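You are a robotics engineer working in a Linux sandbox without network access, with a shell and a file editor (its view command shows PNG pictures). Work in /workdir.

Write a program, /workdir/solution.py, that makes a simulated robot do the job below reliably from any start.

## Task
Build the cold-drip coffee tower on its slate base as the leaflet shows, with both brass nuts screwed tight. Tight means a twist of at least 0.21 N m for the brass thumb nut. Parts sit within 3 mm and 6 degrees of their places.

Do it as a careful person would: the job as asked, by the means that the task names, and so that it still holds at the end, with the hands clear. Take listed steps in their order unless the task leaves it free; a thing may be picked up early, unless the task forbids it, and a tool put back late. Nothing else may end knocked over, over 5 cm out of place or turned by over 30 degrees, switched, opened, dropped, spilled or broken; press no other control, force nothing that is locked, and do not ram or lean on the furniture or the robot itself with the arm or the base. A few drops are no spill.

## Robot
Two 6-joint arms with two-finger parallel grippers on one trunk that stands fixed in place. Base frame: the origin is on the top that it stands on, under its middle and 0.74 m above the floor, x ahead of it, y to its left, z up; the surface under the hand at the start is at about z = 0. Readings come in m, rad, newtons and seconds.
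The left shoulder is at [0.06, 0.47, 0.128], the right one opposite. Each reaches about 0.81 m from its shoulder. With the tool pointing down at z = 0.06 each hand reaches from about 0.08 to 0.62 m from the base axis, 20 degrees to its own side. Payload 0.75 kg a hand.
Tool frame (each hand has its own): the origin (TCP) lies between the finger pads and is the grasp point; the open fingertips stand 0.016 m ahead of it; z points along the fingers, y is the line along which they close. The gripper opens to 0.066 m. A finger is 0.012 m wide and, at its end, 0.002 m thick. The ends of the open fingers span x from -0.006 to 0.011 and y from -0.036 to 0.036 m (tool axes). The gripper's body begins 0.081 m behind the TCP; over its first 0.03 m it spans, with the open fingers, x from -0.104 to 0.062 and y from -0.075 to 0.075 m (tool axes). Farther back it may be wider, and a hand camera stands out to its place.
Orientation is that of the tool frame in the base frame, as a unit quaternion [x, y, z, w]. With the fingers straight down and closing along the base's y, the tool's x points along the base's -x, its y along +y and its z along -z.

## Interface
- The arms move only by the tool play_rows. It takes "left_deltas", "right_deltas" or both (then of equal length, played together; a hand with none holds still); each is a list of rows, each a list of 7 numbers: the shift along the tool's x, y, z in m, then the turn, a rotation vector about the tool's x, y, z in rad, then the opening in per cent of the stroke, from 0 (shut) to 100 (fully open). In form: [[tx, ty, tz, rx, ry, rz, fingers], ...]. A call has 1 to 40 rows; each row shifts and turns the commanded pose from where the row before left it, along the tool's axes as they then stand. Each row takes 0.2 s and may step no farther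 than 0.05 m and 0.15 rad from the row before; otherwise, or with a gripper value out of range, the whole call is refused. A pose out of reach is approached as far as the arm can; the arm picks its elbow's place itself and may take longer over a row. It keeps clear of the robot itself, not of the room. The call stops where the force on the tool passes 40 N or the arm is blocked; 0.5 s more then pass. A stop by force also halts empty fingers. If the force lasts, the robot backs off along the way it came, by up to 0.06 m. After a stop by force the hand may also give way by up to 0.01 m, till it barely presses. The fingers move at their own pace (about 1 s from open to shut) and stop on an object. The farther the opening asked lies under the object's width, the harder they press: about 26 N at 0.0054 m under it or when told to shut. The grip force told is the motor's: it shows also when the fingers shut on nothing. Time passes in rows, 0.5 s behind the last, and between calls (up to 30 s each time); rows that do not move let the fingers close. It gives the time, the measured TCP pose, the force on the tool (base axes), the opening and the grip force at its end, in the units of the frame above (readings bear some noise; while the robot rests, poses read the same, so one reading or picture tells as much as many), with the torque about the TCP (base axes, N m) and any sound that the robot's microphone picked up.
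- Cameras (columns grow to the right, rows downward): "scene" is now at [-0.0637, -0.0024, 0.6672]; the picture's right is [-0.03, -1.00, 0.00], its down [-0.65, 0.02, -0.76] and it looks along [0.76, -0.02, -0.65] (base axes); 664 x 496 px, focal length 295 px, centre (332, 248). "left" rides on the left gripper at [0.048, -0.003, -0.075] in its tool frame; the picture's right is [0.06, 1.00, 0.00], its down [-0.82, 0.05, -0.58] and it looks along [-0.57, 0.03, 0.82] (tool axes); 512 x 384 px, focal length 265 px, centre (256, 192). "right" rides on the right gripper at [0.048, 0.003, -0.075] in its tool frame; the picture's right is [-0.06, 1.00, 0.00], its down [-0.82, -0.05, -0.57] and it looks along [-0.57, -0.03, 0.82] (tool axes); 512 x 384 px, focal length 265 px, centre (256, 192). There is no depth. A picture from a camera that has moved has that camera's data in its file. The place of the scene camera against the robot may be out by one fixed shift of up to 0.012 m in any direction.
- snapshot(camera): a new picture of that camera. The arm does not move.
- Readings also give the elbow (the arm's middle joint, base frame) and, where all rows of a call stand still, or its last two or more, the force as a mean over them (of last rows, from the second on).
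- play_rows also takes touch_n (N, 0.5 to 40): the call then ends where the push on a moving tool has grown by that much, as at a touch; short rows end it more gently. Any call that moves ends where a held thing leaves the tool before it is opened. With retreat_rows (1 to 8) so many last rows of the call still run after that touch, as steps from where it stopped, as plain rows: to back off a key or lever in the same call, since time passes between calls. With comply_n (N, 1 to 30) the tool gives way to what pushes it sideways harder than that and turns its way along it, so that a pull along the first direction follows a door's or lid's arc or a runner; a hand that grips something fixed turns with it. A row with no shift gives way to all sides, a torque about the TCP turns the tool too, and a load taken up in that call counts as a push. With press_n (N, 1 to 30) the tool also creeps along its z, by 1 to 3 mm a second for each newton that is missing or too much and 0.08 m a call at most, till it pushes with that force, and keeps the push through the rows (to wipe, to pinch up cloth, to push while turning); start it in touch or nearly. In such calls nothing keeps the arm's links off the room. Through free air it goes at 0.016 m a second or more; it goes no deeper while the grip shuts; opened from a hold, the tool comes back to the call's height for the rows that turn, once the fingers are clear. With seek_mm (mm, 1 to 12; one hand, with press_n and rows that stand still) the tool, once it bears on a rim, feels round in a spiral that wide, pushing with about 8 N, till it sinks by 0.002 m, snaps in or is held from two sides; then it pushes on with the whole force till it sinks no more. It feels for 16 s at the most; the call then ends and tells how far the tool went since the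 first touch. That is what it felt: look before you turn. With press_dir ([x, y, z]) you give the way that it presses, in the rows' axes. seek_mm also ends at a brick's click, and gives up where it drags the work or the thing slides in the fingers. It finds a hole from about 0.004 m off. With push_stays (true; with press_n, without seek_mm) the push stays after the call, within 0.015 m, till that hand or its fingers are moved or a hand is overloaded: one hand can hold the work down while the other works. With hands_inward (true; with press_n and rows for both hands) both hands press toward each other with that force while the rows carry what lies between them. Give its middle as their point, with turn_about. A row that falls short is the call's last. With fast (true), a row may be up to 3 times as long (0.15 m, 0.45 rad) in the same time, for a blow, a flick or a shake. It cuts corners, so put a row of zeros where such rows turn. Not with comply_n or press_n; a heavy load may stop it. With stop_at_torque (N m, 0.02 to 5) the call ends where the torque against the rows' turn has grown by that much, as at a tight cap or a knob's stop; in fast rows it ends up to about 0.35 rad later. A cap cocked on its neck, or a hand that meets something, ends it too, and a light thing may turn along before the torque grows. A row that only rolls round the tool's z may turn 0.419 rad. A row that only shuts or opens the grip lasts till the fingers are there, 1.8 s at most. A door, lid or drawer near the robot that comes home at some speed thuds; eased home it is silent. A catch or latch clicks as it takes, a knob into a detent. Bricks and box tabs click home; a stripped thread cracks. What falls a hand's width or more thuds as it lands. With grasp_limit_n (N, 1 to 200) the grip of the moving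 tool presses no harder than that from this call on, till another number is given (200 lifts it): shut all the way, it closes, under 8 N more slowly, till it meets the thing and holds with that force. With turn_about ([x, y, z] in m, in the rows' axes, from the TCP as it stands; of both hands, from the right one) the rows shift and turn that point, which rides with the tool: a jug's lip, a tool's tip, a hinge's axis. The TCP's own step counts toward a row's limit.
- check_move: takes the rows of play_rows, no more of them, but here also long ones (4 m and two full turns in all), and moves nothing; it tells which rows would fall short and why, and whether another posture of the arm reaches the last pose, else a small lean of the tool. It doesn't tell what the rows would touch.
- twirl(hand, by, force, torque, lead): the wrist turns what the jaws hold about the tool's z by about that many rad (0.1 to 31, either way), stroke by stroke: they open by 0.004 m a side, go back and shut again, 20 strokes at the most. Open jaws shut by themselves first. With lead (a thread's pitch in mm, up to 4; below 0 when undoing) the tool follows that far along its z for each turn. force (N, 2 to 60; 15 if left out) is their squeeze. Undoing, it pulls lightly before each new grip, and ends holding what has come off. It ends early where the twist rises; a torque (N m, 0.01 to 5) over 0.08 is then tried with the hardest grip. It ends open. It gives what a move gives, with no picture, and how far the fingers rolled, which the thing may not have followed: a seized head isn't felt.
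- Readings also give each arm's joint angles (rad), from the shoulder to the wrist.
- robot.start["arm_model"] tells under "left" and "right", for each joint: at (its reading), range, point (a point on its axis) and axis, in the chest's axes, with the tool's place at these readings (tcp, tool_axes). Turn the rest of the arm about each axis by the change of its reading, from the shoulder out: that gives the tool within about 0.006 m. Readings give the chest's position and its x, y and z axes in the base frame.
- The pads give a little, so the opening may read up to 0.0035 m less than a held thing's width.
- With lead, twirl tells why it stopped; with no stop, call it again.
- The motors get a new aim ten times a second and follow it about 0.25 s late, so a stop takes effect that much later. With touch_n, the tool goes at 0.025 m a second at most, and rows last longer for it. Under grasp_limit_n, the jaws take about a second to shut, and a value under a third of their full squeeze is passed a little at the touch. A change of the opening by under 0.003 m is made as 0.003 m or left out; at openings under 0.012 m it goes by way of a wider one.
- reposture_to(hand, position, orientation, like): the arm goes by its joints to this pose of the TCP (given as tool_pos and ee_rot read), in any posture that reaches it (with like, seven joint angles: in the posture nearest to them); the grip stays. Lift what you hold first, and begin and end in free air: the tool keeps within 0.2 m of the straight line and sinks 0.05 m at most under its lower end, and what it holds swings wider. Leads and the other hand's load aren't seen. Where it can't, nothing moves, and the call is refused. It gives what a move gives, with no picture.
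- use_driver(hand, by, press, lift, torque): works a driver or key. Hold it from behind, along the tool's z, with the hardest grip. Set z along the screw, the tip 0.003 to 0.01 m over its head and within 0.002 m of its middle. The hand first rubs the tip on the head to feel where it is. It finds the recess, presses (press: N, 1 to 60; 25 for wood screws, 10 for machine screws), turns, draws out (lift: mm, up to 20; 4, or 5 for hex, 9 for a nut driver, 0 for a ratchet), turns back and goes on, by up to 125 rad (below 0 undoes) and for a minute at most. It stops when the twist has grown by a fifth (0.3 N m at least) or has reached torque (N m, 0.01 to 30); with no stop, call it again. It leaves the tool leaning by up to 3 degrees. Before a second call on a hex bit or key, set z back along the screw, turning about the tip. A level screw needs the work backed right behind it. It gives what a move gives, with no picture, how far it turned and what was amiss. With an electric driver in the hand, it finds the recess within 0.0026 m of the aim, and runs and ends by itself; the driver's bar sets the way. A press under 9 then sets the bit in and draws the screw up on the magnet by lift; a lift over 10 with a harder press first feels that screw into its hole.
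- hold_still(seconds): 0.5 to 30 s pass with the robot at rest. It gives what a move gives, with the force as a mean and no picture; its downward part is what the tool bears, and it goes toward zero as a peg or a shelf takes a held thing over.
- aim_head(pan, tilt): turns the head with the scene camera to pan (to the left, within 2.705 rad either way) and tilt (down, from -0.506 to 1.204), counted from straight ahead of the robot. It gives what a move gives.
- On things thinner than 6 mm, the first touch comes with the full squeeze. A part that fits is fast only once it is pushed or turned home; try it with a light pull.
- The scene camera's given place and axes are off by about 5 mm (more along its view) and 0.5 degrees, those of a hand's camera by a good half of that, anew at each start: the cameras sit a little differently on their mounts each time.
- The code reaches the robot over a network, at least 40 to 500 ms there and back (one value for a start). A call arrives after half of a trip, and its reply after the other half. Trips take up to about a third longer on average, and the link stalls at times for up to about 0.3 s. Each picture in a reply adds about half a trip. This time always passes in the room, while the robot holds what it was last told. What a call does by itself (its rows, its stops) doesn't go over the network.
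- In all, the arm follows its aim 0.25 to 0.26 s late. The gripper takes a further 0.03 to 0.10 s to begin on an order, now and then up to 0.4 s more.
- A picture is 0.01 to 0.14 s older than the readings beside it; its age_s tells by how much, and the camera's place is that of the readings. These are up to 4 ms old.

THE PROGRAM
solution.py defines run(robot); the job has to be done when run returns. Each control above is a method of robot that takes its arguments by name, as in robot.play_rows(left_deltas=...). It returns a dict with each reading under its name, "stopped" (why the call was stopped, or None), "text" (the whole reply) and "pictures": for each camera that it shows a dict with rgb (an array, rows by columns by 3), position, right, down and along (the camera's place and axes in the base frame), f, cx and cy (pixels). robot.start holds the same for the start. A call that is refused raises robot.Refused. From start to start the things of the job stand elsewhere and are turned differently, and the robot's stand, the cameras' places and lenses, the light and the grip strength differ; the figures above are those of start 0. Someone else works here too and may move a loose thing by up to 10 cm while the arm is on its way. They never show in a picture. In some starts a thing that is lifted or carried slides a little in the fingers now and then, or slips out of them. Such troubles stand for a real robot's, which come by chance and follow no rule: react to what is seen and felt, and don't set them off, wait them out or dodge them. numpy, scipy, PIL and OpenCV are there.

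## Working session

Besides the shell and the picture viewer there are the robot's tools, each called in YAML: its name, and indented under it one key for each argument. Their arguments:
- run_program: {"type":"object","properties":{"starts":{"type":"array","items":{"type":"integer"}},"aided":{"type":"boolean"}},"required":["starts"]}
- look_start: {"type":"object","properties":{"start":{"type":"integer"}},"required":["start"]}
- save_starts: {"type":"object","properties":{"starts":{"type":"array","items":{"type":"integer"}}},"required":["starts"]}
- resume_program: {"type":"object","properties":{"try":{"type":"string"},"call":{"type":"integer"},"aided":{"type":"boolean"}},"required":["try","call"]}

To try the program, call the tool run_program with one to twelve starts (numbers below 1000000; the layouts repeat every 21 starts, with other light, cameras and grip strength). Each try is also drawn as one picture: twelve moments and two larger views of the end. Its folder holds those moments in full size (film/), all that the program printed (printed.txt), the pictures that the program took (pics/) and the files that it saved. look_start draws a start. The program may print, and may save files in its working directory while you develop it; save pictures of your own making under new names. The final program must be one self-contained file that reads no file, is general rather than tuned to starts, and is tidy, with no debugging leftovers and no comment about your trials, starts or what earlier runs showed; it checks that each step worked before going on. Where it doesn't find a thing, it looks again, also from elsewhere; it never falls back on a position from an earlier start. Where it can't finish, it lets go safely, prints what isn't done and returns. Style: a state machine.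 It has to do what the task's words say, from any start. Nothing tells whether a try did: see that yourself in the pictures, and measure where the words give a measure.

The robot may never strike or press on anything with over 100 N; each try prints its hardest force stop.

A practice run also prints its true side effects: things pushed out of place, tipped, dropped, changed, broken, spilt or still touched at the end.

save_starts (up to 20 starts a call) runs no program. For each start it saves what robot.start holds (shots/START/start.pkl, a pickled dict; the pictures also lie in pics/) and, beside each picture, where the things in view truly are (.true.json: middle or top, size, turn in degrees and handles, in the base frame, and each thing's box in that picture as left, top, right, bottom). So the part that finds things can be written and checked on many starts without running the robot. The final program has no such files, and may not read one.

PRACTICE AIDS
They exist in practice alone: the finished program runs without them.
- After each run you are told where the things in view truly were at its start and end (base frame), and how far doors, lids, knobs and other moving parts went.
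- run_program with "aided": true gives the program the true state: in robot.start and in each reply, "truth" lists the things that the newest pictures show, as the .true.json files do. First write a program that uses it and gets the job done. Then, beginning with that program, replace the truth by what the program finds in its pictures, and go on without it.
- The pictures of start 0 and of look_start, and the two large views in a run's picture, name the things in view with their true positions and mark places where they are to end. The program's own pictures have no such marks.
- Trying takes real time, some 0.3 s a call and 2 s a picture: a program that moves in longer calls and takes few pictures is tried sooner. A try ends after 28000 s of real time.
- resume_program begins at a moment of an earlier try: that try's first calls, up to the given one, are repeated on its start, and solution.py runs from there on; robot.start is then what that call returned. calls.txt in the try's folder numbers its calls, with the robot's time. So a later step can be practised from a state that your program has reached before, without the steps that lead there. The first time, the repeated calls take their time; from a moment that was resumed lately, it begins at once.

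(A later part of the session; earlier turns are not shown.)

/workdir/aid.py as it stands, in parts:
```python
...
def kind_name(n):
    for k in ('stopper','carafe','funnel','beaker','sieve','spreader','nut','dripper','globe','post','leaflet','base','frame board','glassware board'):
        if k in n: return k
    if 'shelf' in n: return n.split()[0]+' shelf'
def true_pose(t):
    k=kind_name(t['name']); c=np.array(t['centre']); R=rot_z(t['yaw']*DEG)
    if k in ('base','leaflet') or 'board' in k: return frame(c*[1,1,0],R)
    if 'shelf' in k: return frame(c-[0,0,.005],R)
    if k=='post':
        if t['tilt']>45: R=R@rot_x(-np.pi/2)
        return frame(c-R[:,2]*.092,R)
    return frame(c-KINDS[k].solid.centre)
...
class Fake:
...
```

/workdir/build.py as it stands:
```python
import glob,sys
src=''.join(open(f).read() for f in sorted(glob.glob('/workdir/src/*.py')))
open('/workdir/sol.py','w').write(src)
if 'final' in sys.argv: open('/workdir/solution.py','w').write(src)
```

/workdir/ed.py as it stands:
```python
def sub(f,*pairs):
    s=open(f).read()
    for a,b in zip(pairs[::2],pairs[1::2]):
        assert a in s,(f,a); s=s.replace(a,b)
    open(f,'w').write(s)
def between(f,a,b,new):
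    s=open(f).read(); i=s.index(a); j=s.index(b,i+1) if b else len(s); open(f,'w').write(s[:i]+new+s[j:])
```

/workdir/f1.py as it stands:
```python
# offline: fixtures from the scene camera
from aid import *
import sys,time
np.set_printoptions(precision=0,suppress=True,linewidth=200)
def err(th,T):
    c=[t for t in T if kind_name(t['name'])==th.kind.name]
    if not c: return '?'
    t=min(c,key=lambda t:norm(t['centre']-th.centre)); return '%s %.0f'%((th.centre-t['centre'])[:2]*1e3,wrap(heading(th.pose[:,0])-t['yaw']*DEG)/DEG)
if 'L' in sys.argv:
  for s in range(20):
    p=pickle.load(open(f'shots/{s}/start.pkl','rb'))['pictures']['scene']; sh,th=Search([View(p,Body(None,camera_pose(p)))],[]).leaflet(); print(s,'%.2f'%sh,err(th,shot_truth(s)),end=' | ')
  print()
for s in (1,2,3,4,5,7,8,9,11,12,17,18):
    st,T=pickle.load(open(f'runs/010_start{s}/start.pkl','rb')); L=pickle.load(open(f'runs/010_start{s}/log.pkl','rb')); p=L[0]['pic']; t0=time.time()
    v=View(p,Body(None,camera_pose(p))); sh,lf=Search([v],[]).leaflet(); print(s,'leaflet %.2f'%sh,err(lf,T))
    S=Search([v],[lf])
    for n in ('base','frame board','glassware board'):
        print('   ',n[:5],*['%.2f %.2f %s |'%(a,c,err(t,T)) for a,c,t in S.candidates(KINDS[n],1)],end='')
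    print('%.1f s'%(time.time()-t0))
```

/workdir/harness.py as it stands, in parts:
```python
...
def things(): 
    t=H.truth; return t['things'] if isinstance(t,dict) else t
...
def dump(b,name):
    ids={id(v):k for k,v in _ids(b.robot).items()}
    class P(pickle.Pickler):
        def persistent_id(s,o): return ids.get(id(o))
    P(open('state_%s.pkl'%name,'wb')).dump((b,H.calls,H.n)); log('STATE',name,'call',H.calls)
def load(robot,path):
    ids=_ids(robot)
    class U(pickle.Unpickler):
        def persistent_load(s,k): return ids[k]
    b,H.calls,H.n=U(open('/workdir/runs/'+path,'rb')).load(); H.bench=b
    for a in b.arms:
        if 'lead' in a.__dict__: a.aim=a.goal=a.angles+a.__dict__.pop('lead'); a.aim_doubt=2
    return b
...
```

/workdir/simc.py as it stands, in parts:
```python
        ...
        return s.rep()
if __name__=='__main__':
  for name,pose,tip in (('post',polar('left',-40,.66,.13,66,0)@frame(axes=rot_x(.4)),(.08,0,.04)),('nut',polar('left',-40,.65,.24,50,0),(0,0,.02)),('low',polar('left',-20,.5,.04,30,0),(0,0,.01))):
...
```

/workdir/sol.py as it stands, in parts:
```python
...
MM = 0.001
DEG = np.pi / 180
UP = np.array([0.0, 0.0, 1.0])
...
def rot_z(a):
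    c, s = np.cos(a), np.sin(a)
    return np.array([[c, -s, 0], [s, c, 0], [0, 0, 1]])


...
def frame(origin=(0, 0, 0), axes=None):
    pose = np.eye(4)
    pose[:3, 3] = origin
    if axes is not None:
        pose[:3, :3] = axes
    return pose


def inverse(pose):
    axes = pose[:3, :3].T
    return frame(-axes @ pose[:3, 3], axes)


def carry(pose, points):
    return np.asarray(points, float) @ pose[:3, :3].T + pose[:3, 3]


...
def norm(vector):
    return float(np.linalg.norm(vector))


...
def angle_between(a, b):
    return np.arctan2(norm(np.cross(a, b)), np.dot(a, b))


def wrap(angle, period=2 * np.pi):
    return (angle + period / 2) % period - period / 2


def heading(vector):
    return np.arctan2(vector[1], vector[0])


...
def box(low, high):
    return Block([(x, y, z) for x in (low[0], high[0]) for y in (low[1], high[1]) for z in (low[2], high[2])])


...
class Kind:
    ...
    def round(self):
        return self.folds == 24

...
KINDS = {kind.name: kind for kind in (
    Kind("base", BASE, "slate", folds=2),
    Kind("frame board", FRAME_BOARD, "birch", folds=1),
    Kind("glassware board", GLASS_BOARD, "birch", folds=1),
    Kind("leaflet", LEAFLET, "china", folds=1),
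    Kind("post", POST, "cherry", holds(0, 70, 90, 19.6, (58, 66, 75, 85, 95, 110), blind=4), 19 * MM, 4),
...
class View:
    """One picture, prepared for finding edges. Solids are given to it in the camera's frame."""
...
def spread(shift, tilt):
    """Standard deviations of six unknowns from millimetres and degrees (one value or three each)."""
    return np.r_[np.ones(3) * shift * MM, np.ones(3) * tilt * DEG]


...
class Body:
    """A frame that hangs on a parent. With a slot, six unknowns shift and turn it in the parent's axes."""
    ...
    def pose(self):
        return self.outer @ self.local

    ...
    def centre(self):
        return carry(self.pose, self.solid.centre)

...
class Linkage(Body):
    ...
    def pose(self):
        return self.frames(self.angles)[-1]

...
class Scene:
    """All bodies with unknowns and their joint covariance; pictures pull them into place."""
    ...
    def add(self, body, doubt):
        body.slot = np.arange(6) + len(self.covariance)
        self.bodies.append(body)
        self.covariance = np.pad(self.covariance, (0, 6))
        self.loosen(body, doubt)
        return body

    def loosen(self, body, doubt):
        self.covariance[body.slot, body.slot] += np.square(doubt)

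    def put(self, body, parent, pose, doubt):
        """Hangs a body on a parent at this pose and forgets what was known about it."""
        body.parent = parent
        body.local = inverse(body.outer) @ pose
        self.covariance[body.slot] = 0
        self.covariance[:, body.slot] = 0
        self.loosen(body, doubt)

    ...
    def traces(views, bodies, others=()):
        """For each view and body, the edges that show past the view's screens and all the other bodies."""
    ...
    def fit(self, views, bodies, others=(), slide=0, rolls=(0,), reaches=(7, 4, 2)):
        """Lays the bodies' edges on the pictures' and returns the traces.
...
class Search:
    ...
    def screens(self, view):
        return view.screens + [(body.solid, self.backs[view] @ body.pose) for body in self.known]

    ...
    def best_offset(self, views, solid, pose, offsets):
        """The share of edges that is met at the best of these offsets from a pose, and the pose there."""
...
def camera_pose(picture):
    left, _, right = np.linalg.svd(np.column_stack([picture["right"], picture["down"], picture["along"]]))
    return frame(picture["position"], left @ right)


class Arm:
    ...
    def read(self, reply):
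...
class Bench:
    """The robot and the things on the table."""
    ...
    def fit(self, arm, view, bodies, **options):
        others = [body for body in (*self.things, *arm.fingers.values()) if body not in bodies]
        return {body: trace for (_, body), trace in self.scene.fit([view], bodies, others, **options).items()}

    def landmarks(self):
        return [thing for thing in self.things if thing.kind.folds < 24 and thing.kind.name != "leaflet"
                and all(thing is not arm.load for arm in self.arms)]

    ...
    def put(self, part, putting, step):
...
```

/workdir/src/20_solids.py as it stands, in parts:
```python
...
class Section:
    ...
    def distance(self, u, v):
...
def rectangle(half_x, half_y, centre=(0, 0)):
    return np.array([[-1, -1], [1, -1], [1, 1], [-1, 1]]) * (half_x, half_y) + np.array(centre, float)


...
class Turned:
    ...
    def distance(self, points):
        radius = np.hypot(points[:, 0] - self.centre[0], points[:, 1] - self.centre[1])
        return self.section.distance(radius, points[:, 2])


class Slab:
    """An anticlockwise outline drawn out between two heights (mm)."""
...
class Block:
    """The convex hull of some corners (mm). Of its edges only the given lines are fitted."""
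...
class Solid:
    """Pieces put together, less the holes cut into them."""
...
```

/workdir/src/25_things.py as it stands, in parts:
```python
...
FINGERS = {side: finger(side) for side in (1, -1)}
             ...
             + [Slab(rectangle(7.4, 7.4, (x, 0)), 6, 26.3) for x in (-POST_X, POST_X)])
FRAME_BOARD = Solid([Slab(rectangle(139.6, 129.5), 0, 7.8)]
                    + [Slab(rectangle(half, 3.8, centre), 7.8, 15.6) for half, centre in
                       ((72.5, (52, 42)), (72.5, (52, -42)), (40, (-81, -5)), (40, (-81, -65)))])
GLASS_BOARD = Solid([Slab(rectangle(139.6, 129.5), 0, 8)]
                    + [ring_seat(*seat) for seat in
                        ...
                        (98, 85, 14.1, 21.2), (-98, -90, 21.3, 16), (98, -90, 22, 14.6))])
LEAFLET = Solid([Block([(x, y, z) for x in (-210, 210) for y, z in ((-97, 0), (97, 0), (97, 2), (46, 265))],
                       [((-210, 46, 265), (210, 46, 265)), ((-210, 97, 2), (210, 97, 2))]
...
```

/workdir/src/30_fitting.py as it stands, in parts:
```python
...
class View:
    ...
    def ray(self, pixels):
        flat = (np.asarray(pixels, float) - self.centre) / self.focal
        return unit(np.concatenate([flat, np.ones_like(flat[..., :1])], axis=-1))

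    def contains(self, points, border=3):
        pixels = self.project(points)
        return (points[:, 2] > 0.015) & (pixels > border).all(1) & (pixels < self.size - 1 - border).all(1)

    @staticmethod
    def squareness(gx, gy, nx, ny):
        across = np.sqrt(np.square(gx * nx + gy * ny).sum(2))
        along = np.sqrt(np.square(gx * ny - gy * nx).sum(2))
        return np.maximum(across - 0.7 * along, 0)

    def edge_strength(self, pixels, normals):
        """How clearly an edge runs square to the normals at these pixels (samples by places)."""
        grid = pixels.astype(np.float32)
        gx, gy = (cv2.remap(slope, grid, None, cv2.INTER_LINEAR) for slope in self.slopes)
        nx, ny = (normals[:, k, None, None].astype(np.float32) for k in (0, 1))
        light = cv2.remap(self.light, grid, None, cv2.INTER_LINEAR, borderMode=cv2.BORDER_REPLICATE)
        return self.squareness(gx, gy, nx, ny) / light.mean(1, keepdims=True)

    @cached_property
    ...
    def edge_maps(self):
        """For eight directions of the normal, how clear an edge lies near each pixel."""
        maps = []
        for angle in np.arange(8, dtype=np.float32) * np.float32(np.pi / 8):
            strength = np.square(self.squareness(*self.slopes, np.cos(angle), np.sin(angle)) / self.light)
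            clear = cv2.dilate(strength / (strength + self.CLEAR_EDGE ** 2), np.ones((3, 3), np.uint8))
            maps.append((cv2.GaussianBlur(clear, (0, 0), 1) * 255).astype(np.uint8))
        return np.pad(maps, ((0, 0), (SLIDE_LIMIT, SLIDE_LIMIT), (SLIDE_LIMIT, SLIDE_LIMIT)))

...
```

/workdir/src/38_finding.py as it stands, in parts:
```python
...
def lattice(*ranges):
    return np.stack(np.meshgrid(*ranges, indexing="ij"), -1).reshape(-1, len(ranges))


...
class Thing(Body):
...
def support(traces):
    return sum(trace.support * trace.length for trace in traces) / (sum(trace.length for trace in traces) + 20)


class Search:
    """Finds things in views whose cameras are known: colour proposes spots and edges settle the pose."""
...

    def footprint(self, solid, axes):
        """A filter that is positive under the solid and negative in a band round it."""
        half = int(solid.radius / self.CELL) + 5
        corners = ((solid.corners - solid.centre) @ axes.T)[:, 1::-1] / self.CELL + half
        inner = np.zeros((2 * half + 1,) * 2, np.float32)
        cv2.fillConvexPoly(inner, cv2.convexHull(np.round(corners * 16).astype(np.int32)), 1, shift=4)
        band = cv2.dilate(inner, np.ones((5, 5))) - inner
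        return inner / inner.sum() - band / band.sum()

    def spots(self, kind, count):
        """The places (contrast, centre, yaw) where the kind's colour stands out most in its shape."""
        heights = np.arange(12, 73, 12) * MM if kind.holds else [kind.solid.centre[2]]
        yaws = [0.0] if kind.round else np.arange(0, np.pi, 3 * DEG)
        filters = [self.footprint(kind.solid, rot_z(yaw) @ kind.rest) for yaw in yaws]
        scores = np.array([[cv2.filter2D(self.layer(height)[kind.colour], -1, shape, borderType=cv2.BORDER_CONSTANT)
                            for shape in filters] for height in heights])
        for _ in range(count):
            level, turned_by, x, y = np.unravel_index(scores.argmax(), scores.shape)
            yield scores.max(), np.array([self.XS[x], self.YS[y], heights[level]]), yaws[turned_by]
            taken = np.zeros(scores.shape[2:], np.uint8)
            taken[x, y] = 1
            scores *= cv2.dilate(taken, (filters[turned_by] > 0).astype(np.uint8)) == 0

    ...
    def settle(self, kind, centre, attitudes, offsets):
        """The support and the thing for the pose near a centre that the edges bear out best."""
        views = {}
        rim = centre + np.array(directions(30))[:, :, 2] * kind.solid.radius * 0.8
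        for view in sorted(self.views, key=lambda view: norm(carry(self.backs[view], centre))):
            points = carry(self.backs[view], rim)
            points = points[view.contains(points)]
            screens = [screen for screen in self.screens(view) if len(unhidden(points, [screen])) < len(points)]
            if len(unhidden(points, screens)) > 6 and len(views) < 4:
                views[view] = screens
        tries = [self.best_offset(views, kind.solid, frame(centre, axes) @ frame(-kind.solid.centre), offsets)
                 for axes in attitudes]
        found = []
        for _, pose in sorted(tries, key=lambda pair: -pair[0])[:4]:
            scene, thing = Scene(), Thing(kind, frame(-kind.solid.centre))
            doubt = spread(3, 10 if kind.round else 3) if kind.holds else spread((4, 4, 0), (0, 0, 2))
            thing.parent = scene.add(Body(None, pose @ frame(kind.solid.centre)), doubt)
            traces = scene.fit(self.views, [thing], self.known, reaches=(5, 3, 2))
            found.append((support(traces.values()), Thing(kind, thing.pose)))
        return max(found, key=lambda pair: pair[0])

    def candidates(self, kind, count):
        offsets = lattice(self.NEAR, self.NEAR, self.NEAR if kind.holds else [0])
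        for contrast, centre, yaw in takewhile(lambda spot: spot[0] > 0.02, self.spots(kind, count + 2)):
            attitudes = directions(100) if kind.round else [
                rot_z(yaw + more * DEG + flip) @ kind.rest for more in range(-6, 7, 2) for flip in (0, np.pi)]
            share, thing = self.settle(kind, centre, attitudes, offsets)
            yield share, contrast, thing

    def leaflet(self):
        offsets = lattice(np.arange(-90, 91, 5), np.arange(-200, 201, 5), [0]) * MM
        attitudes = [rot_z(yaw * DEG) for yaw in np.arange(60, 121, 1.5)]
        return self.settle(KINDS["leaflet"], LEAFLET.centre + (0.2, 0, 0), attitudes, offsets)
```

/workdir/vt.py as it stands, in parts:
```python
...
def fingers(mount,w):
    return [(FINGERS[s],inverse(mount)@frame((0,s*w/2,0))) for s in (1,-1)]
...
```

```bash
cd /workdir && python3 - <<'E'
from ed import *
between('src/38_finding.py','    def leaflet(self):',None,'''    def sweep(self, kind):
        """The support and the thing for one of the big things that lie flat, by its edges alone."""
        xs, ys, yaws = GROUNDS[kind.name]
        offsets = lattice(np.arange(*xs, self.CELL), np.arange(*ys, self.CELL), [kind.solid.centre[2]])
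        attitudes = [rot_z(yaw * DEG) for yaw in np.arange(*yaws, 0.4 / kind.solid.radius)]
        return self.settle(kind, offsets.mean(0), attitudes, offsets - offsets.mean(0))


# Where the big things are looked for: ranges of x, y and yaw in degrees.
GROUNDS = {"leaflet": ((0.1, 0.3), (-0.22, 0.22), (55, 125)), "base": ((0.33, 0.69), (-0.26, 0.26), (0, 180)),
           "frame board": ((0.33, 0.67), (-0.58, -0.1), (50, 130)),
           "glassware board": ((0.33, 0.67), (0.1, 0.58), (50, 130))}


''')
sub('src/38_finding.py','np.arange(12, 73, 12) * MM if kind.holds else [kind.solid.centre[2]]','np.arange(12, 73, 12) * MM','self.NEAR if kind.holds else [0]','self.NEAR')
between('f1.py',"if 'L' in",None,'''for s in (1,2,3,4,5,7,8,9,11,12,17,18):
    st,T=pickle.load(open(f'runs/010_start{s}/start.pkl','rb')); L=pickle.load(open(f'runs/010_start{s}/log.pkl','rb')); p=L[0]['pic']; t0=time.time()
    v=View(p,Body(None,camera_pose(p))); K=[]; print(s,end=' ')
    for n in GROUNDS:
        a,t=Search([v],K).sweep(KINDS[n]); K.append(t); print(n[:5],'%.2f'%a,err(t,T),t.centre[:2]*1e3 if 'board' in n else '','%.0f'%(heading(t.pose[:,0])/DEG),end=' | ')
    print('%.1f s'%(time.time()-t0))
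''')
E
python3 build.py; export OMP_NUM_THREADS=1; python3 f1.py
```

```text
1 leafl 0.77 [ 7. -4.] -0  92 | base 0.77 [17. -3.] 179  116 | frame 0.52 [18. -9.] 0 [ 540. -341.] 104 | glass 0.66 [17.  2.] -1 [539. 271.] 91 | 4.5 s
2 leafl 0.76 [ 1. -4.] -1  74 | base 0.86 [ 7. -8.] -1  94 | frame 0.59 [  3. -12.] -0 [ 415. -432.] 88 | glass 0.65 [12. -5.] -1 [537. 163.] 79 | 4.3 s
3 leafl 0.73 [ 0. -4.] 0  99 | base 0.79 [17. -0.] -179  160 | frame 0.41 [ -2. -37.] -63 [ 570. -318.] 52 | glass 0.65 [13.  3.] 0 [509. 294.] 99 | 4.6 s
4 leafl 0.64 [7. 4.] -0  90 | base 0.81 [21. -4.] 180  66 | frame 0.57 [17. -8.] -1 [ 496. -320.] 85 | glass 0.62 [25. -0.] 0 [542. 249.] 88 | 4.3 s
5 leafl 0.71 [-8.  9.] -1  88 | base 0.87 [-7.  9.] 180  16 | frame 0.63 [-11.  11.] -0 [ 457. -235.] 79 | glass 0.66 [-4. 12.] -1 [486. 330.] 88 | 4.5 s
7 leafl 0.59 [-4.  5.] 0  86 | base 0.82 [-1.  0.] -179  165 | frame 0.55 [3. 0.] 1 [ 509. -303.] 94 | glass 0.63 [-3. -4.] 1 [522. 256.] 91 | 4.5 s
8 leafl 0.61 [5. 5.] -0  93 | base 0.83 [4. 1.] -0  25 | frame 0.58 [4. 1.] -0 [ 484. -281.] 102 | glass 0.66 [6. 2.] -1 [466. 282.] 96 | 4.5 s
9 leafl 0.70 [0. 8.] -0  95 | base 0.80 [6. 2.] -180  18 | frame 0.59 [8. 0.] 1 [ 523. -307.] 87 | glass 0.62 [7. 7.] -0 [480. 303.] 97 | 4.1 s
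11 leafl 0.85 [4. 7.] 0  96 | base 0.77 [18.  7.] -0  163 | frame 0.55 [18. -2.] -0 [ 552. -216.] 107 | glass 0.60 [17. 13.] 0 [475. 399.] 100 | 4.0 s
12 leafl 0.68 ?  87 | base 0.83 [5. 5.] 180  114 | frame 0.57 [3. 5.] -0 [ 463. -217.] 89 | glass 0.62 [9. 7.] -1 [520. 337.] 89 | 4.4 s
17 leafl 0.62 [ 5. 21.] -0  84 | base 0.69 [21. 11.] 180  157 | frame 0.55 [18.  4.] 1 [ 547. -299.] 90 | glass 0.58 [22. 18.] -0 [527. 307.] 90 | 4.3 s
18 leafl 0.74 [ 3. -4.] -1  92 | base 0.81 [12.  1.] -179  161 | frame 0.53 [13. -4.] 0 [ 546. -328.] 98 | glass 0.61 [14.  5.] 0 [511. 246.] 92 | 4.4 s
```

```bash
cd /workdir && export OMP_NUM_THREADS=1; cat > vis.py <<'E'
from aid import *
def draw(v,things,extra=(),zoom=1):
    m=cv2.resize(np.ascontiguousarray(v.rgb),None,fx=zoom,fy=zoom,interpolation=cv2.INTER_CUBIC)
    for (_,b),t in Scene.traces([v],list(things),list(extra)).items():
        for p,bo in zip(np.round((t.pixels+.5)*zoom-.5).astype(int),t.border):
            if 0<=p[0]<m.shape[1] and 0<=p[1]<m.shape[0]: m[p[1],p[0]]=(0,255,0) if bo else (255,0,255)
    return m
E
python3 - <<'E'
from vis import *
st,T=pickle.load(open(f'runs/010_start3/start.pkl','rb')); L=pickle.load(open(f'runs/010_start3/log.pkl','rb')); p=L[0]['pic']
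v=View(p,Body(None,camera_pose(p))); K=[]
for n in GROUNDS: K.append(Search([v],K).sweep(KINDS[n])[1])
cv2.imwrite('v/a.png',draw(v,K,zoom=2)[330:750,250:1150,::-1])
S=Search([v],K[:2]); kind=KINDS['frame board']; xs,ys,yaws=GROUNDS[kind.name]
o=lattice(np.arange(*xs, S.CELL), np.arange(*ys, S.CELL), [kind.solid.centre[2]])
for y in np.arange(*yaws,.4/kind.solid.radius):
    s,p=S.best_offset({v:S.screens(v)},kind.solid,frame(o.mean(0),rot_z(y*DEG))@frame(-kind.solid.centre),o-o.mean(0)); print('%.0f %.2f'%(y,s),(p[:2,3]*1e3).round(),end=' | ')
E
```

```text
50 0.84 [ 570. -320.] | 52 0.79 [ 585. -305.] | 54 0.82 [ 590. -305.] | 56 0.81 [ 590. -310.] | 58 0.77 [ 565. -320.] | 60 0.76 [ 575. -320.] | 63 0.71 [ 595. -300.] | 65 0.73 [ 590. -305.] | 67 0.73 [ 585. -305.] | 69 0.73 [ 580. -315.] | 71 0.70 [ 585. -345.] | 73 0.71 [ 575. -310.] | 75 0.73 [ 600. -175.] | 77 0.72 [ 575. -300.] | 79 0.73 [ 560. -310.] | 81 0.71 [ 570. -315.] | 84 0.67 [ 650. -300.] | 86 0.70 [ 570. -300.] | 88 0.71 [ 565. -310.] | 90 0.70 [ 620. -435.] | 92 0.69 [ 665. -255.] | 94 0.70 [ 650. -255.] | 96 0.71 [ 660. -255.] | 98 0.73 [ 650. -260.] | 100 0.74 [ 660. -255.] | 102 0.76 [ 660. -255.] | 105 0.75 [ 655. -265.] | 107 0.75 [ 580. -280.] | 109 0.79 [ 580. -285.] | 111 0.73 [ 585. -290.] | 113 0.71 [ 585. -290.] | 115 0.71 [ 585. -290.] | 117 0.72 [ 590. -285.] | 119 0.73 [ 590. -290.] | 121 0.69 [ 590. -290.] | 123 0.68 [ 665. -245.] | 126 0.69 [ 665. -250.] | 128 0.65 [ 665. -245.] | 130 0.66 [ 665. -245.] | 
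```

View /workdir/v/a.png

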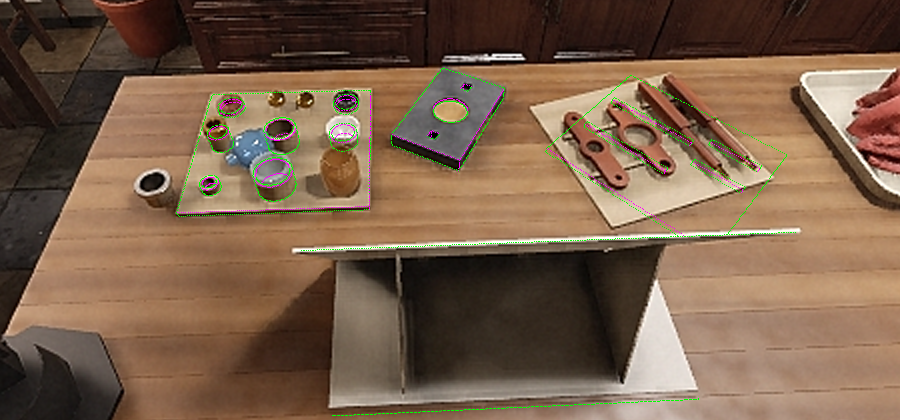

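```bash
cd /workdir && python3 - <<'E'
from ed import *
between('src/30_fitting.py','''    @staticmethod
    def squareness''','''    def edge_strength''','''    @staticmethod
    def squareness(gx, gy, nx, ny, strictness=0.7):
        across = np.sqrt(np.square(gx * nx + gy * ny).sum(2))
        along = np.sqrt(np.square(gx * ny - gy * nx).sum(2))
        return np.maximum(across - strictness * along, 0)

''')
between('src/30_fitting.py','''            strength = np.square(self.squareness(*self''','''        return np.pad(maps''','''            strength = np.square(self.squareness(*self.slopes, np.cos(angle), np.sin(angle), 1.8) / self.light)
            clear = strength / (cv2.dilate(strength, np.ones((3, 3))) + self.CLEAR_EDGE ** 2)
            maps.append((cv2.GaussianBlur(cv2.dilate(clear, np.ones((3, 3))), (0, 0), 0.9) * 255).astype(np.uint8))
''')
sub('src/38_finding.py','''        found = []
''','''        found = []
        self.tries = tries
''')
sub('f1.py',"a,t=Search([v],K).sweep(KINDS[n]); K.append(t); print(n[:5],'%.2f'%a,err(t,T),t.centre[:2]*1e3 if 'board' in n else '','%.0f'%(heading(t.pose[:,0])/DEG),end=' | ')","S=Search([v],K); a,t=S.sweep(KINDS[n]); K.append(t); print(n[:5],'%.2f'%a,err(t,T),'%.2f/%.2f'%(max(x for x,_ in S.tries),max(x for x,p in S.tries if abs(wrap(heading(p[:,0])-heading(t.pose[:,0]),np.pi))>.2)),end=' | ')")
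E
python3 build.py; export OMP_NUM_THREADS=1; python3 f1.py
```

```text
1 leafl 0.78 [6. 6.] -0 0.73/0.51 | base 0.77 [18. -4.] -180 0.73/0.52 | frame 0.52 [18. -9.] 0 0.55/0.45 | glass 0.66 [17.  2.] -1 0.65/0.40 | 4.2 s
2 leafl 0.76 [ 1. -4.] -1 0.79/0.42 | base 0.86 [ 7. -8.] -1 0.74/0.56 | frame 0.59 [  4. -12.] -0 0.56/0.49 | glass 0.65 [12. -5.] -1 0.63/0.43 | 4.4 s
3 leafl 0.73 [ 0. -4.] 0 0.82/0.57 | base 0.79 [17. -0.] -179 0.75/0.51 | frame 0.53 [20. -7.] 1 0.51/0.51 | glass 0.65 [13.  3.] 0 0.69/0.44 | 4.3 s
4 leafl 0.59 [ 6. -1.] -2 0.72/0.39 | base 0.81 [21. -4.] 180 0.74/0.55 | frame 0.57 [17. -8.] -1 0.57/0.46 | glass 0.62 [25. -0.] 0 0.66/0.43 | 4.0 s
5 leafl 0.71 [-8.  9.] -1 0.72/0.38 | base 0.87 [-7.  9.] 180 0.73/0.46 | frame 0.63 [-11.  11.] -0 0.61/0.42 | glass 0.66 [-4. 12.] -1 0.65/0.38 | 3.9 s
7 leafl 0.67 [-9.  5.] 1 0.69/0.44 | base 0.82 [-1.  0.] -179 0.72/0.46 | frame 0.55 [3. 0.] 1 0.55/0.44 | glass 0.63 [-3. -4.] 1 0.61/0.41 | 4.2 s
8 leafl 0.59 [ 4. 24.] -0 0.71/0.45 | base 0.83 [4. 1.] -0 0.74/0.50 | frame 0.57 [3. 1.] -0 0.57/0.47 | glass 0.66 [6. 2.] -1 0.62/0.43 | 4.1 s
9 leafl 0.70 [-1. 23.] -0 0.75/0.35 | base 0.80 [6. 2.] -180 0.74/0.47 | frame 0.59 [ 7. -0.] 1 0.59/0.43 | glass 0.62 [7. 7.] -0 0.59/0.42 | 4.3 s
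11 leafl 0.85 [ 6. -3.] 0 0.84/0.40 | base 0.77 [18.  7.] -0 0.74/0.52 | frame 0.55 [19. -2.] -0 0.53/0.45 | glass 0.60 [17. 13.] 0 0.61/0.41 | 4.2 s
12 leafl 0.68 ? 0.74/0.39 | base 0.83 [5. 4.] 180 0.74/0.51 | frame 0.57 [3. 5.] -0 0.55/0.43 | glass 0.62 [8. 7.] -1 0.60/0.41 | 4.1 s
17 leafl 0.62 [3. 1.] -0 0.64/0.40 | base 0.69 [21. 11.] 180 0.71/0.48 | frame 0.55 [18.  4.] 1 0.56/0.43 | glass 0.58 [22. 18.] -0 0.59/0.42 | 3.8 s
18 leafl 0.74 [ 3. -4.] -1 0.80/0.43 | base 0.81 [13.  1.] -179 0.76/0.50 | frame 0.53 [13. -4.] 0 0.50/0.43 | glass 0.61 [14.  5.] 0 0.58/0.41 | 3.8 s
```

```bash
cd /workdir && python3 - <<'E'
from ed import *
between('src/25_things.py','FRAME_BOARD =','GLASS_BOARD =','''FRAME_BOARD = Solid([Slab(rectangle(139.6, 129.5), 0, 7.8)]
                    + [box((x - half, y - 4, 7.8), (x + half, y + 4, 15.6))
                       for half, x, y in ((72.5, 52, 42), (72.5, 52, -42), (40, -81, -5), (40, -81, -65))])
''')
between('src/25_things.py','LEAFLET =','\nPOST = ','''LEAFLET = Solid([Block([(x, y, z) for x in (-210, 210) for y, z in ((-97, 0), (97, 0), (97, 2), (46, 265), (-97, 4))],
                       [((-210, y, z), (210, y, z)) for y, z in ((46, 265), (97, 2), (-97, 4))]
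                       + [((x, *a), (x, *b)) for x in (-210, 210) for a, b in (((97, 2), (-60, 2)), ((46, 265), (-97, 4)))])])
''')
sub('src/38_finding.py','        self.tries = tries\n','')
E
cat > f2.py <<'E'
# offline: fixtures + calibration -> frozen views (cached in /tmp/f2_S.pkl)
from vis import *
import sys,time
np.set_printoptions(precision=0,suppress=True,linewidth=200)
def prepare(s):
    st,T=pickle.load(open(f'runs/010_start{s}/start.pkl','rb')); L=pickle.load(open(f'runs/010_start{s}/log.pkl','rb')); p=L[0]['pic']
    b=Bench(Fake(st)); head=Body(None,camera_pose(p)); v0=View(p,head)
    for n in GROUNDS: b.things.append(Search([v0],b.things).sweep(KINDS[n])[1])
    b.scene.add(head,spread(12,.6))
    for t in b.things: b.scene.add(t,spread(0,0) if t is b.base else spread((6,6,0),(0,0,1.5)))
    for a in b.arms: b.scene.loosen(a.shoulder,spread((12,12,0),0))
    b.scene.fit([v0],b.things); n={'left':0,'right':0}; views=[]; sup=[]
    for e in [L[i] for i in (3,2,1,5,4,6,7,8)]+L[9:]:
        a=b.arms[e['cam']=='right']; a.read(e['r']); b.scene.put(a.tool,a.joints,a.joints.pose,spread(.35,.08)); v=View(e['pic'],a.camera); c=n[a.side]; n[a.side]+=1; fg=list(a.fingers.values())
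        b.fit(a,v,fg,slide=20*(c==0),reaches=(10,6,4,2))
        sup.append(support(b.fit(a,v,b.landmarks(),slide=(45,12,8)[min(c,2)]*(e['tag']=='survey'),rolls=(0,) if c else range(-12,13,2),reaches=(12,7,4,2)).values()))
        back=inverse(a.camera.pose); views.append((e['pic'],a.camera.pose,[(k,back@f.pose) for k,f in a.fingers.items()],e['tag']))
    views.insert(0,(p,head.pose,[],'survey'))
    pickle.dump((views,[(t.kind.name,t.pose) for t in b.things],T),open(f'/tmp/f2_{s}.pkl','wb')); print(s,np.array(sup[:8])*100)
def restore(s,tag='survey'):
    V,K,T=pickle.load(open(f'/tmp/f2_{s}.pkl','rb')); views=[]
    for p,pose,sc,t in V:
        if tag in t: views.append(View(p,Body(None,pose))); views[-1].screens=[(FINGERS[k],q) for k,q in sc]; views[-1].tag=t
    K=[Thing(KINDS[n],p) for n,p in K]; tb=[t for t in T if 'base' in t['name']][0]; tp=true_pose(tb)
    if tp[:3,0]@K[1].pose[:3,0]<0: tp=tp@frame(axes=rot_z(np.pi))
    return views,K,T,tp@inverse(K[1].pose)
def err(th,T,G):
    c=[t for t in T if kind_name(t['name'])==th.kind.name]; p=carry(G,th.centre)
    if not c: return '?'
    t=min(c,key=lambda t:norm(t['centre']-p)); e=norm(p-t['centre'])*1e3
    if e>25: return 'x'+kind_name(min([t for t in T if kind_name(t['name'])],key=lambda t:norm(t['centre']-p))['name'])[:4]
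    return '%.0fmm %.0f/%d'%(e,angle_between(th.pose[:3,2],UP)/DEG,t['tilt'])
ALL=(1,2,3,4,5,7,8,9,11,12,17,18)
if __name__=='__main__':
    for s in ALL: prepare(s)
E
cat > f3.py <<'E'
from f2 import *
for s in eval(sys.argv[1]):
    views,K,T,G=restore(s); S=Search(views,K); t0=time.time()
    for n,k in KINDS.items():
        if k.holds and (len(sys.argv)<3 or n in sys.argv[2]):
            print(s,'%-8s'%n[:8],*['%.2f %.2f %s |'%(a,c,err(t,T,G)) for a,c,t in S.candidates(k,1+(n in('nut','post')))],'%.0f s'%(time.time()-t0),flush=True)
E
python3 build.py; export OMP_NUM_THREADS=1; (python3 f1.py | cut -d'|' -f3 | tr '\n' ' ') & python3 f2.py; wait; python3 f3.py [5]
```

```text
1  1 [79. 78. 86. 67. 71. 78. 70. 63.]
2 [70. 78. 90. 69. 67. 77. 72. 64.]
3 [76. 71. 73. 74. 71. 91. 69. 68.]
4 [77. 79. 89. 70. 71. 85. 70. 68.]
5 [77. 82. 90. 74. 73. 81. 76. 72.]
7 [78. 85. 87. 53. 65. 80. 68. 62.]
8 [73. 76. 86. 75. 72. 85. 73. 69.]
9 [84. 81. 88. 60. 65. 80. 64. 62.]
11 [88. 77. 77. 79. 71. 81. 77. 68.]
12 [78. 80. 89. 71. 70. 77. 68. 62.]
17 [57. 71. 85. 72. 76. 84. 72. 72.]
18 [74. 78. 85. 74. 76. 88. 73. 68.]
5 post     0.76 0.51 1mm 90/90 | 0.79 0.50 1mm 90/90 | 0.31 0.40 xnut | 0.32 0.39 xbase | 5 s
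5 wide she 0.48 0.48 xnarr | 0.30 0.38 xpost | 0.30 0.38 xnut | 8 s
5 narrow s 0.83 0.56 1mm 1/0 | 0.30 0.41 xnut | 0.32 0.38 xspre | 10 s
5 carafe   0.66 0.45 1mm 0/0 | 0.30 0.28 xwide | 0.24 0.27 xbeak | 13 s
5 funnel   0.78 0.66 1mm 1/0 | 0.31 0.49 xpost | 0.39 0.43 xpost | 16 s
5 beaker   0.62 0.57 2mm 79/79 | 0.30 0.36 xbase | 0.25 0.34 xbase | 20 s
5 sieve    0.75 0.37 2mm 3/0 | 0.36 0.28 xbeak | 0.29 0.26 xbeak | 23 s
5 spreader 0.58 0.43 xsiev | 0.49 0.38 xglob | 0.75 0.34 1mm 1/0 | 26 s
5 nut      0.62 0.61 xdrip | 0.34 0.43 xbeak | 0.69 0.40 1mm 7/0 | 0.62 0.39 1mm 3/8 | 31 s
5 dripper  0.81 0.61 1mm 1/0 | 0.33 0.35 xbeak | 0.50 0.33 xnut | 36 s
5 globe    0.75 0.59 2mm 70/70 | 0.29 0.22 xglob | 0.34 0.21 24mm 108/70 | 38 s
5 stopper  0.74 0.52 1mm 3/0 | 0.48 0.48 xnarr | 0.36 0.43 xpost | 43 sTraceback (most recent call last):
  File "/workdir/f1.py", line 13, in <module>
    S=Search([v],K); a,t=S.sweep(KINDS[n]); K.append(t); print(n[:5],'%.2f'%a,err(t,T),'%.2f/%.2f'%(max(x for x,_ in S.tries),max(x for x,p in S.tries if abs(wrap(heading(p[:,0])-heading(t.pose[:,0]),np.pi))>.2)),end=' | ')
                                                                                                                     ^^^^^^^
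AttributeError: 'Search' object has no attribute 'tries'
```

```bash
cd /workdir && python3 - <<'E'
from ed import *
between('src/38_finding.py','    def footprint(','    def spots(','''    def footprint(self, kind, yaw):
        """A filter that is positive on a level cut through the part and negative in a band round it."""
        solid, half = kind.solid, int(kind.solid.radius / self.CELL) + 4
        span = np.arange(-half, half + 1) * self.CELL
        cut = lattice(span, span, [0]) @ rot_z(yaw) @ kind.rest + solid.centre
        outside = (solid.hull if kind.round else solid).distance(cut).reshape(len(span), -1)
        inner = np.clip(0.5 - outside / self.CELL, 0, 1).astype(np.float32)
        band = cv2.dilate(inner, np.ones((5, 5))) - inner
        return inner / inner.sum() - band / band.sum()

''')
sub('src/38_finding.py','self.footprint(kind.solid, rot_z(yaw) @ kind.rest)','self.footprint(kind, yaw)')
E
python3 build.py; export OMP_NUM_THREADS=1; python3 f3.py [1,2,3,4,5,7] > /tmp/a.txt & python3 f3.py [8,9,11,12,17,18] > /tmp/b.txt; wait; cat /tmp/a.txt /tmp/b.txt | sort -k2,2 -k1,1n | sed 's/ 0\./ /g; s/| [0-9]* s//; s/  */ /g'
```

```text
1 beaker 68 58 2mm 3/0 | 26 37 xbase | 28 30 xleaf 
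2 beaker 48 64 15mm 151/0 | 26 36 xbase | 26 24 xbase 
3 beaker 66 57 3mm 4/0 | 44 18 xbeak | 35 18 xleaf 
4 beaker 63 61 2mm 8/0 | 27 34 xbase | 25 27 xbase 
5 beaker 62 57 2mm 79/79 | 30 36 xbase | 24 32 xbase 
7 beaker 63 57 3mm 3/0 | 42 16 xcara | 24 16 xcara 
8 beaker 75 57 2mm 1/0 | 29 23 xbase | 31 22 xbase 
9 beaker 63 54 2mm 3/0 | 26 35 xbase | 30 32 xbase 
11 beaker 26 32 xbase | 38 31 xpost | 66 30 1mm 78/79 
12 beaker 51 49 xbeak | 27 38 xbase | 33 31 xbase 
17 beaker 63 62 5mm 5/0 | 30 28 xleaf | 27 25 xbase 
18 beaker 75 50 4mm 0/0 | 38 30 xleaf | 35 27 xleaf 
1 carafe 67 57 0mm 1/0 | 36 37 xcara | 33 32 xpost 
2 carafe 63 59 1mm 12/12 | 20 32 xbeak | 28 26 xcara 
3 carafe 65 61 1mm 1/0 | 21 35 xleaf | 43 30 xpost 
4 carafe 58 64 16mm 180/0 | 33 38 xbeak | 33 31 xspre 
5 carafe 66 45 1mm 0/0 | 35 28 xfram | 26 27 xbeak 
7 carafe 60 57 1mm 1/0 | 32 33 xspre | 15 30 xleaf 
8 carafe 66 49 2mm 0/0 | 35 33 xnarr | 45 28 xpost 
9 carafe 56 61 16mm 180/0 | 25 29 xbeak | 37 28 xpost 
11 carafe 69 57 1mm 16/16 | 49 31 xpost | 27 28 xbeak 
12 carafe 55 59 1mm 1/0 | 36 33 xbeak | 25 28 xbeak 
17 carafe 45 38 20mm 102/0 | 24 31 xleaf | 17 30 xleaf 
18 carafe 68 62 2mm 1/0 | 20 36 xbeak | 21 33 xpost 
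1 dripper 80 48 1mm 2/0 | 51 47 xnut | 51 46 xnut 
2 dripper 49 46 xnut | 72 45 3mm 1/0 | 28 31 xcara 
3 dripper 79 45 1mm 2/0 | 47 44 xnut | 47 40 xnut 
4 dripper 65 46 3mm 91/90 | 30 42 xbeak | 50 41 xnut 
5 dripper 62 50 xdrip | 33 44 xbeak | 50 43 xnut 
7 dripper 45 43 xnut | 30 39 xbeak | 44 33 xnut 
8 dripper 79 50 2mm 1/0 | 48 44 xnut | 29 36 xcara 
9 dripper 49 53 xnut | 75 53 2mm 2/0 | 49 45 xnut 
11 dripper 48 46 xnut | 81 44 2mm 2/0 | 33 37 xbeak 
12 dripper 67 40 4mm 179/180 | 46 39 xnut | 46 35 xnut 
17 dripper 51 41 xnut | 59 37 5mm 91/90 | 50 36 xnut 
18 dripper 52 44 xnut | 30 44 xcara | 49 36 xnut 
1 funnel 66 58 17mm 178/0 | 35 46 xpost | 75 44 1mm 2/0 
2 funnel 73 55 1mm 1/0 | 24 41 xnarr | 58 34 xpost 
3 funnel 57 57 18mm 178/0 | 43 45 xpost | 46 38 xpost 
4 funnel 76 53 2mm 1/0 | 37 50 xpost | 33 39 xpost 
5 funnel 78 53 1mm 1/0 | 31 42 xpost | 45 39 xpost 
7 funnel 58 61 19mm 178/0 | 37 46 xpost | 53 38 6mm 31/0 
8 funnel 76 60 1mm 1/0 | 40 43 xpost | 41 39 xpost 
9 funnel 35 53 xbeak | 57 50 17mm 178/0 | 39 45 xpost 
11 funnel 36 58 xbeak | 78 56 1mm 2/0 | 46 40 xpost 
12 funnel 55 48 18mm 177/0 | 42 41 xpost | 37 31 xpost 
17 funnel 73 56 3mm 1/0 | 36 40 xpost | 40 38 xpost 
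18 funnel 42 32 xpost | 29 32 xleaf | 36 32 xleaf 
1 globe 64 70 2mm 3/3 | 32 31 xglob | 34 13 xglob 
2 globe 62 66 2mm 2/0 | 43 18 11mm 2/0 | 39 13 13mm 33/0 
3 globe 75 62 1mm 95/90 | 38 21 21mm 98/90 | 46 19 16mm 89/90 
4 globe 64 70 2mm 0/0 | 38 12 23mm 28/0 | 30 11 xglob 
5 globe 75 56 2mm 69/70 | 39 29 20mm 112/70 | 29 19 xglob 
7 globe 56 69 10mm 167/0 | 34 29 25mm 47/0 | 36 12 xglob 
8 globe 75 62 3mm 71/70 | 37 29 16mm 101/70 | 31 26 xglob 
9 globe 59 70 2mm 0/0 | 32 16 xglob | 30 12 xglob 
11 globe 65 61 3mm 1/0 | 41 26 xglob | 37 13 xglob 
12 globe 57 66 11mm 174/0 | 38 31 20mm 40/0 | 35 18 xglob 
17 globe 66 68 4mm 2/0 | 37 26 xglob | 36 11 xglob 
18 globe 65 70 3mm 1/0 | 43 16 xdrip | 39 12 xglob 
1 narrow s 83 41 1mm 0/0 | 83 41 1mm 0/0 | 83 41 1mm 0/0 
2 narrow s 77 39 2mm 1/0 | 77 39 2mm 1/0 | 77 39 2mm 1/0 
3 narrow s 80 56 1mm 0/0 | 80 56 1mm 0/0 | 80 56 1mm 0/0 
4 narrow s 84 53 1mm 0/0 | 84 53 1mm 0/0 | 84 53 1mm 0/0 
5 narrow s 83 52 1mm 1/0 | 83 52 1mm 1/0 | 83 52 1mm 1/0 
7 narrow s 81 51 1mm 1/0 | 81 51 1mm 1/0 | 81 51 1mm 1/0 
8 narrow s 83 57 1mm 0/0 | 83 57 1mm 0/0 | 83 57 1mm 0/0 
9 narrow s 82 44 1mm 0/0 | 82 44 1mm 0/0 | 82 44 1mm 0/0 
11 narrow s 81 51 3mm 0/0 | 81 51 3mm 0/0 | 81 51 3mm 0/0 
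12 narrow s 77 46 1mm 0/0 | 77 46 1mm 0/0 | 77 46 1mm 0/0 
17 narrow s 78 53 3mm 1/0 | 78 53 3mm 1/0 | 78 53 3mm 1/0 
18 narrow s 84 52 1mm 0/0 | 84 52 1mm 0/0 | 84 52 1mm 0/0 
1 nut 69 49 1mm 4/0 | 68 47 1mm 2/0 | 59 47 xdrip | 26 43 xcara 
2 nut 67 47 2mm 10/0 | 55 44 xdrip | 28 31 xcara | 51 30 xdrip 
3 nut 59 47 xdrip | 69 46 2mm 7/0 | 66 41 1mm 3/0 | 28 38 xcara 
4 nut 49 46 xdrip | 66 42 2mm 4/0 | 32 42 xbeak | 67 41 2mm 12/0 
5 nut 61 49 xdrip | 34 44 xbeak | 69 43 1mm 7/0 | 62 39 xdrip 
7 nut 65 45 2mm 9/0 | 24 39 xbeak | 61 33 5mm 25/0 | 65 33 3mm 12/0 
8 nut 42 52 xdrip | 71 46 2mm 1/0 | 66 36 2mm 2/0 | 29 36 xcara 
9 nut 69 54 3mm 20/0 | 60 52 xdrip | 65 46 2mm 7/0 | 54 37 xdrip 
11 nut 68 47 3mm 4/0 | 61 47 xdrip | 66 38 3mm 85/90 | 33 37 xbeak 
12 nut 64 40 2mm 23/0 | 52 40 xdrip | 61 36 3mm 21/0 | 30 34 xcara 
17 nut 65 43 7mm 12/0 | 54 37 xdrip | 62 37 5mm 1/0 | 33 35 xbeak 
18 nut 71 45 2mm 1/0 | 32 44 xcara | 63 36 2mm 90/88 | 23 35 xcara 
1 post 57 42 14mm 89/90 | 48 40 20mm 86/90 | 31 39 xfunn | 33 38 xwide 
2 post 73 37 4mm 91/90 | 71 37 3mm 90/90 | 71 35 3mm 90/90 | 31 34 xspre 
3 post 51 42 17mm 89/90 | 46 40 21mm 91/90 | 29 38 xwide | 71 36 2mm 90/90 
4 post 78 47 2mm 90/90 | 76 47 2mm 90/90 | 31 38 xbase | 34 38 xpost 
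5 post 76 52 1mm 90/90 | 79 51 1mm 90/90 | 31 35 xnut | 30 34 xspre 
7 post 58 41 13mm 90/90 | 57 40 14mm 89/90 | 72 36 3mm 89/90 | 27 35 xfunn 
8 post 57 42 16mm 90/90 | 73 40 3mm 89/90 | 31 40 xspre | 35 38 xpost 
9 post 76 48 2mm 90/90 | 76 48 3mm 89/90 | 28 43 xspre | 37 42 xwide 
11 post 57 42 16mm 89/90 | 52 40 20mm 90/90 | 33 37 xbase | 32 36 xpost 
12 post 68 51 3mm 90/90 | 74 47 3mm 90/90 | 29 39 xspre | 27 36 xpost 
17 post 77 48 3mm 90/90 | 75 44 4mm 90/90 | 33 42 xspre | 33 39 xnarr 
18 post 59 41 12mm 90/90 | 54 40 12mm 90/90 | 32 35 xspre | 30 33 xfram 
1 sieve 38 23 xglob | 37 23 xglob | 41 23 xstop 
2 sieve 67 31 1mm 5/0 | 64 27 xspre | 35 24 xnut 
3 sieve 73 39 2mm 2/0 | 44 26 xsiev | 36 26 xleaf 
4 sieve 71 38 2mm 0/0 | 61 31 xspre | 38 27 xglob 
5 sieve 75 39 2mm 3/0 | 36 29 xbeak | 29 29 xbeak 
7 sieve 43 33 xglob | 72 31 2mm 1/0 | 36 31 xglob 
8 sieve 47 32 xpost | 47 31 xpost | 48 31 xpost 
9 sieve 73 38 1mm 2/0 | 35 30 xdrip | 37 28 xdrip 
11 sieve 76 41 1mm 6/0 | 41 29 xstop | 47 25 xstop 
12 sieve 43 27 xsiev | 56 26 xbeak | 42 26 xdrip 
17 sieve 74 41 3mm 1/0 | 42 32 xnut | 35 29 xcara 
18 sieve 53 26 25mm 148/0 | 47 25 xstop | 41 24 xbeak 
1 spreader 57 48 xsiev | 72 39 1mm 1/0 | 36 32 xglob 
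2 spreader 72 43 2mm 1/0 | 57 40 xsiev | 34 37 xbeak 
3 spreader 71 44 1mm 2/0 | 59 35 xsiev | 37 33 xsiev 
4 spreader 72 43 1mm 1/0 | 59 37 xsiev | 36 31 xglob 
5 spreader 58 50 xsiev | 75 38 1mm 1/0 | 42 34 xglob 
7 spreader 71 44 1mm 1/0 | 56 40 xsiev | 51 33 xpost 
8 spreader 70 39 2mm 24/26 | 44 35 xpost | 45 34 xpost 
9 spreader 54 44 xsiev | 70 34 1mm 2/0 | 36 30 xpost 
11 spreader 59 43 xsiev | 42 39 xstop | 40 37 xbeak 
12 spreader 70 38 7mm 178/0 | 33 37 xbeak | 44 32 xpost 
17 spreader 65 44 10mm 162/23 | 63 41 xsiev | 36 37 xcara 
18 spreader 77 50 2mm 1/2 | 54 43 xsiev | 34 31 xleaf 
1 stopper 71 52 2mm 3/0 | 49 48 xnarr | 49 44 xwide 
2 stopper 47 50 xnarr | 69 50 3mm 3/0 | 49 45 xfram 
3 stopper 72 52 1mm 3/0 | 46 52 xnarr | 48 44 xwide 
4 stopper 56 50 10mm 174/0 | 49 50 xnarr | 51 45 xwide 
5 stopper 74 53 1mm 3/0 | 48 51 xnarr | 31 41 xnarr 
7 stopper 50 53 xnarr | 69 50 5mm 2/0 | 49 44 xfram 
8 stopper 46 52 xnarr | 73 51 2mm 3/0 | 46 42 xwide 
9 stopper 64 49 2mm 2/0 | 47 48 xnarr | 38 42 xpost 
11 stopper 73 51 1mm 2/0 | 47 51 xnarr | 53 42 xwide 
12 stopper 47 53 xnarr | 68 48 3mm 2/2 | 49 40 xwide 
17 stopper 47 50 xnarr | 59 48 10mm 13/0 | 43 47 xnarr 
18 stopper 57 49 9mm 177/0 | 50 48 xnarr | 43 43 xpost 
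1 wide she 78 45 3mm 1/0 | 78 45 3mm 1/0 | 78 45 3mm 1/0 
2 wide she 76 37 2mm 1/0 | 76 37 2mm 1/0 | 76 37 2mm 1/0 
3 wide she 74 48 1mm 1/0 | 74 48 1mm 1/0 | 74 48 1mm 1/0 
4 wide she 79 44 1mm 1/0 | 79 44 1mm 1/0 | 79 44 1mm 1/0 
5 wide she 83 40 1mm 1/0 | 83 40 1mm 1/0 | 83 40 1mm 1/0 
7 wide she 77 46 2mm 1/0 | 77 46 2mm 1/0 | 77 46 2mm 1/0 
8 wide she 80 44 2mm 1/0 | 80 44 2mm 1/0 | 80 44 2mm 1/0 
9 wide she 78 36 1mm 1/0 | 78 36 1mm 1/0 | 78 36 1mm 1/0 
11 wide she 78 45 4mm 0/0 | 78 45 4mm 0/0 | 78 45 4mm 0/0 
12 wide she 79 42 2mm 0/0 | 79 42 2mm 0/0 | 79 42 2mm 0/0 
17 wide she 80 49 3mm 0/0 | 80 49 3mm 0/0 | 80 49 3mm 0/0 
18 wide she 81 47 2mm 0/0 | 81 47 2mm 0/0 | 81 47 2mm 0/0 
```

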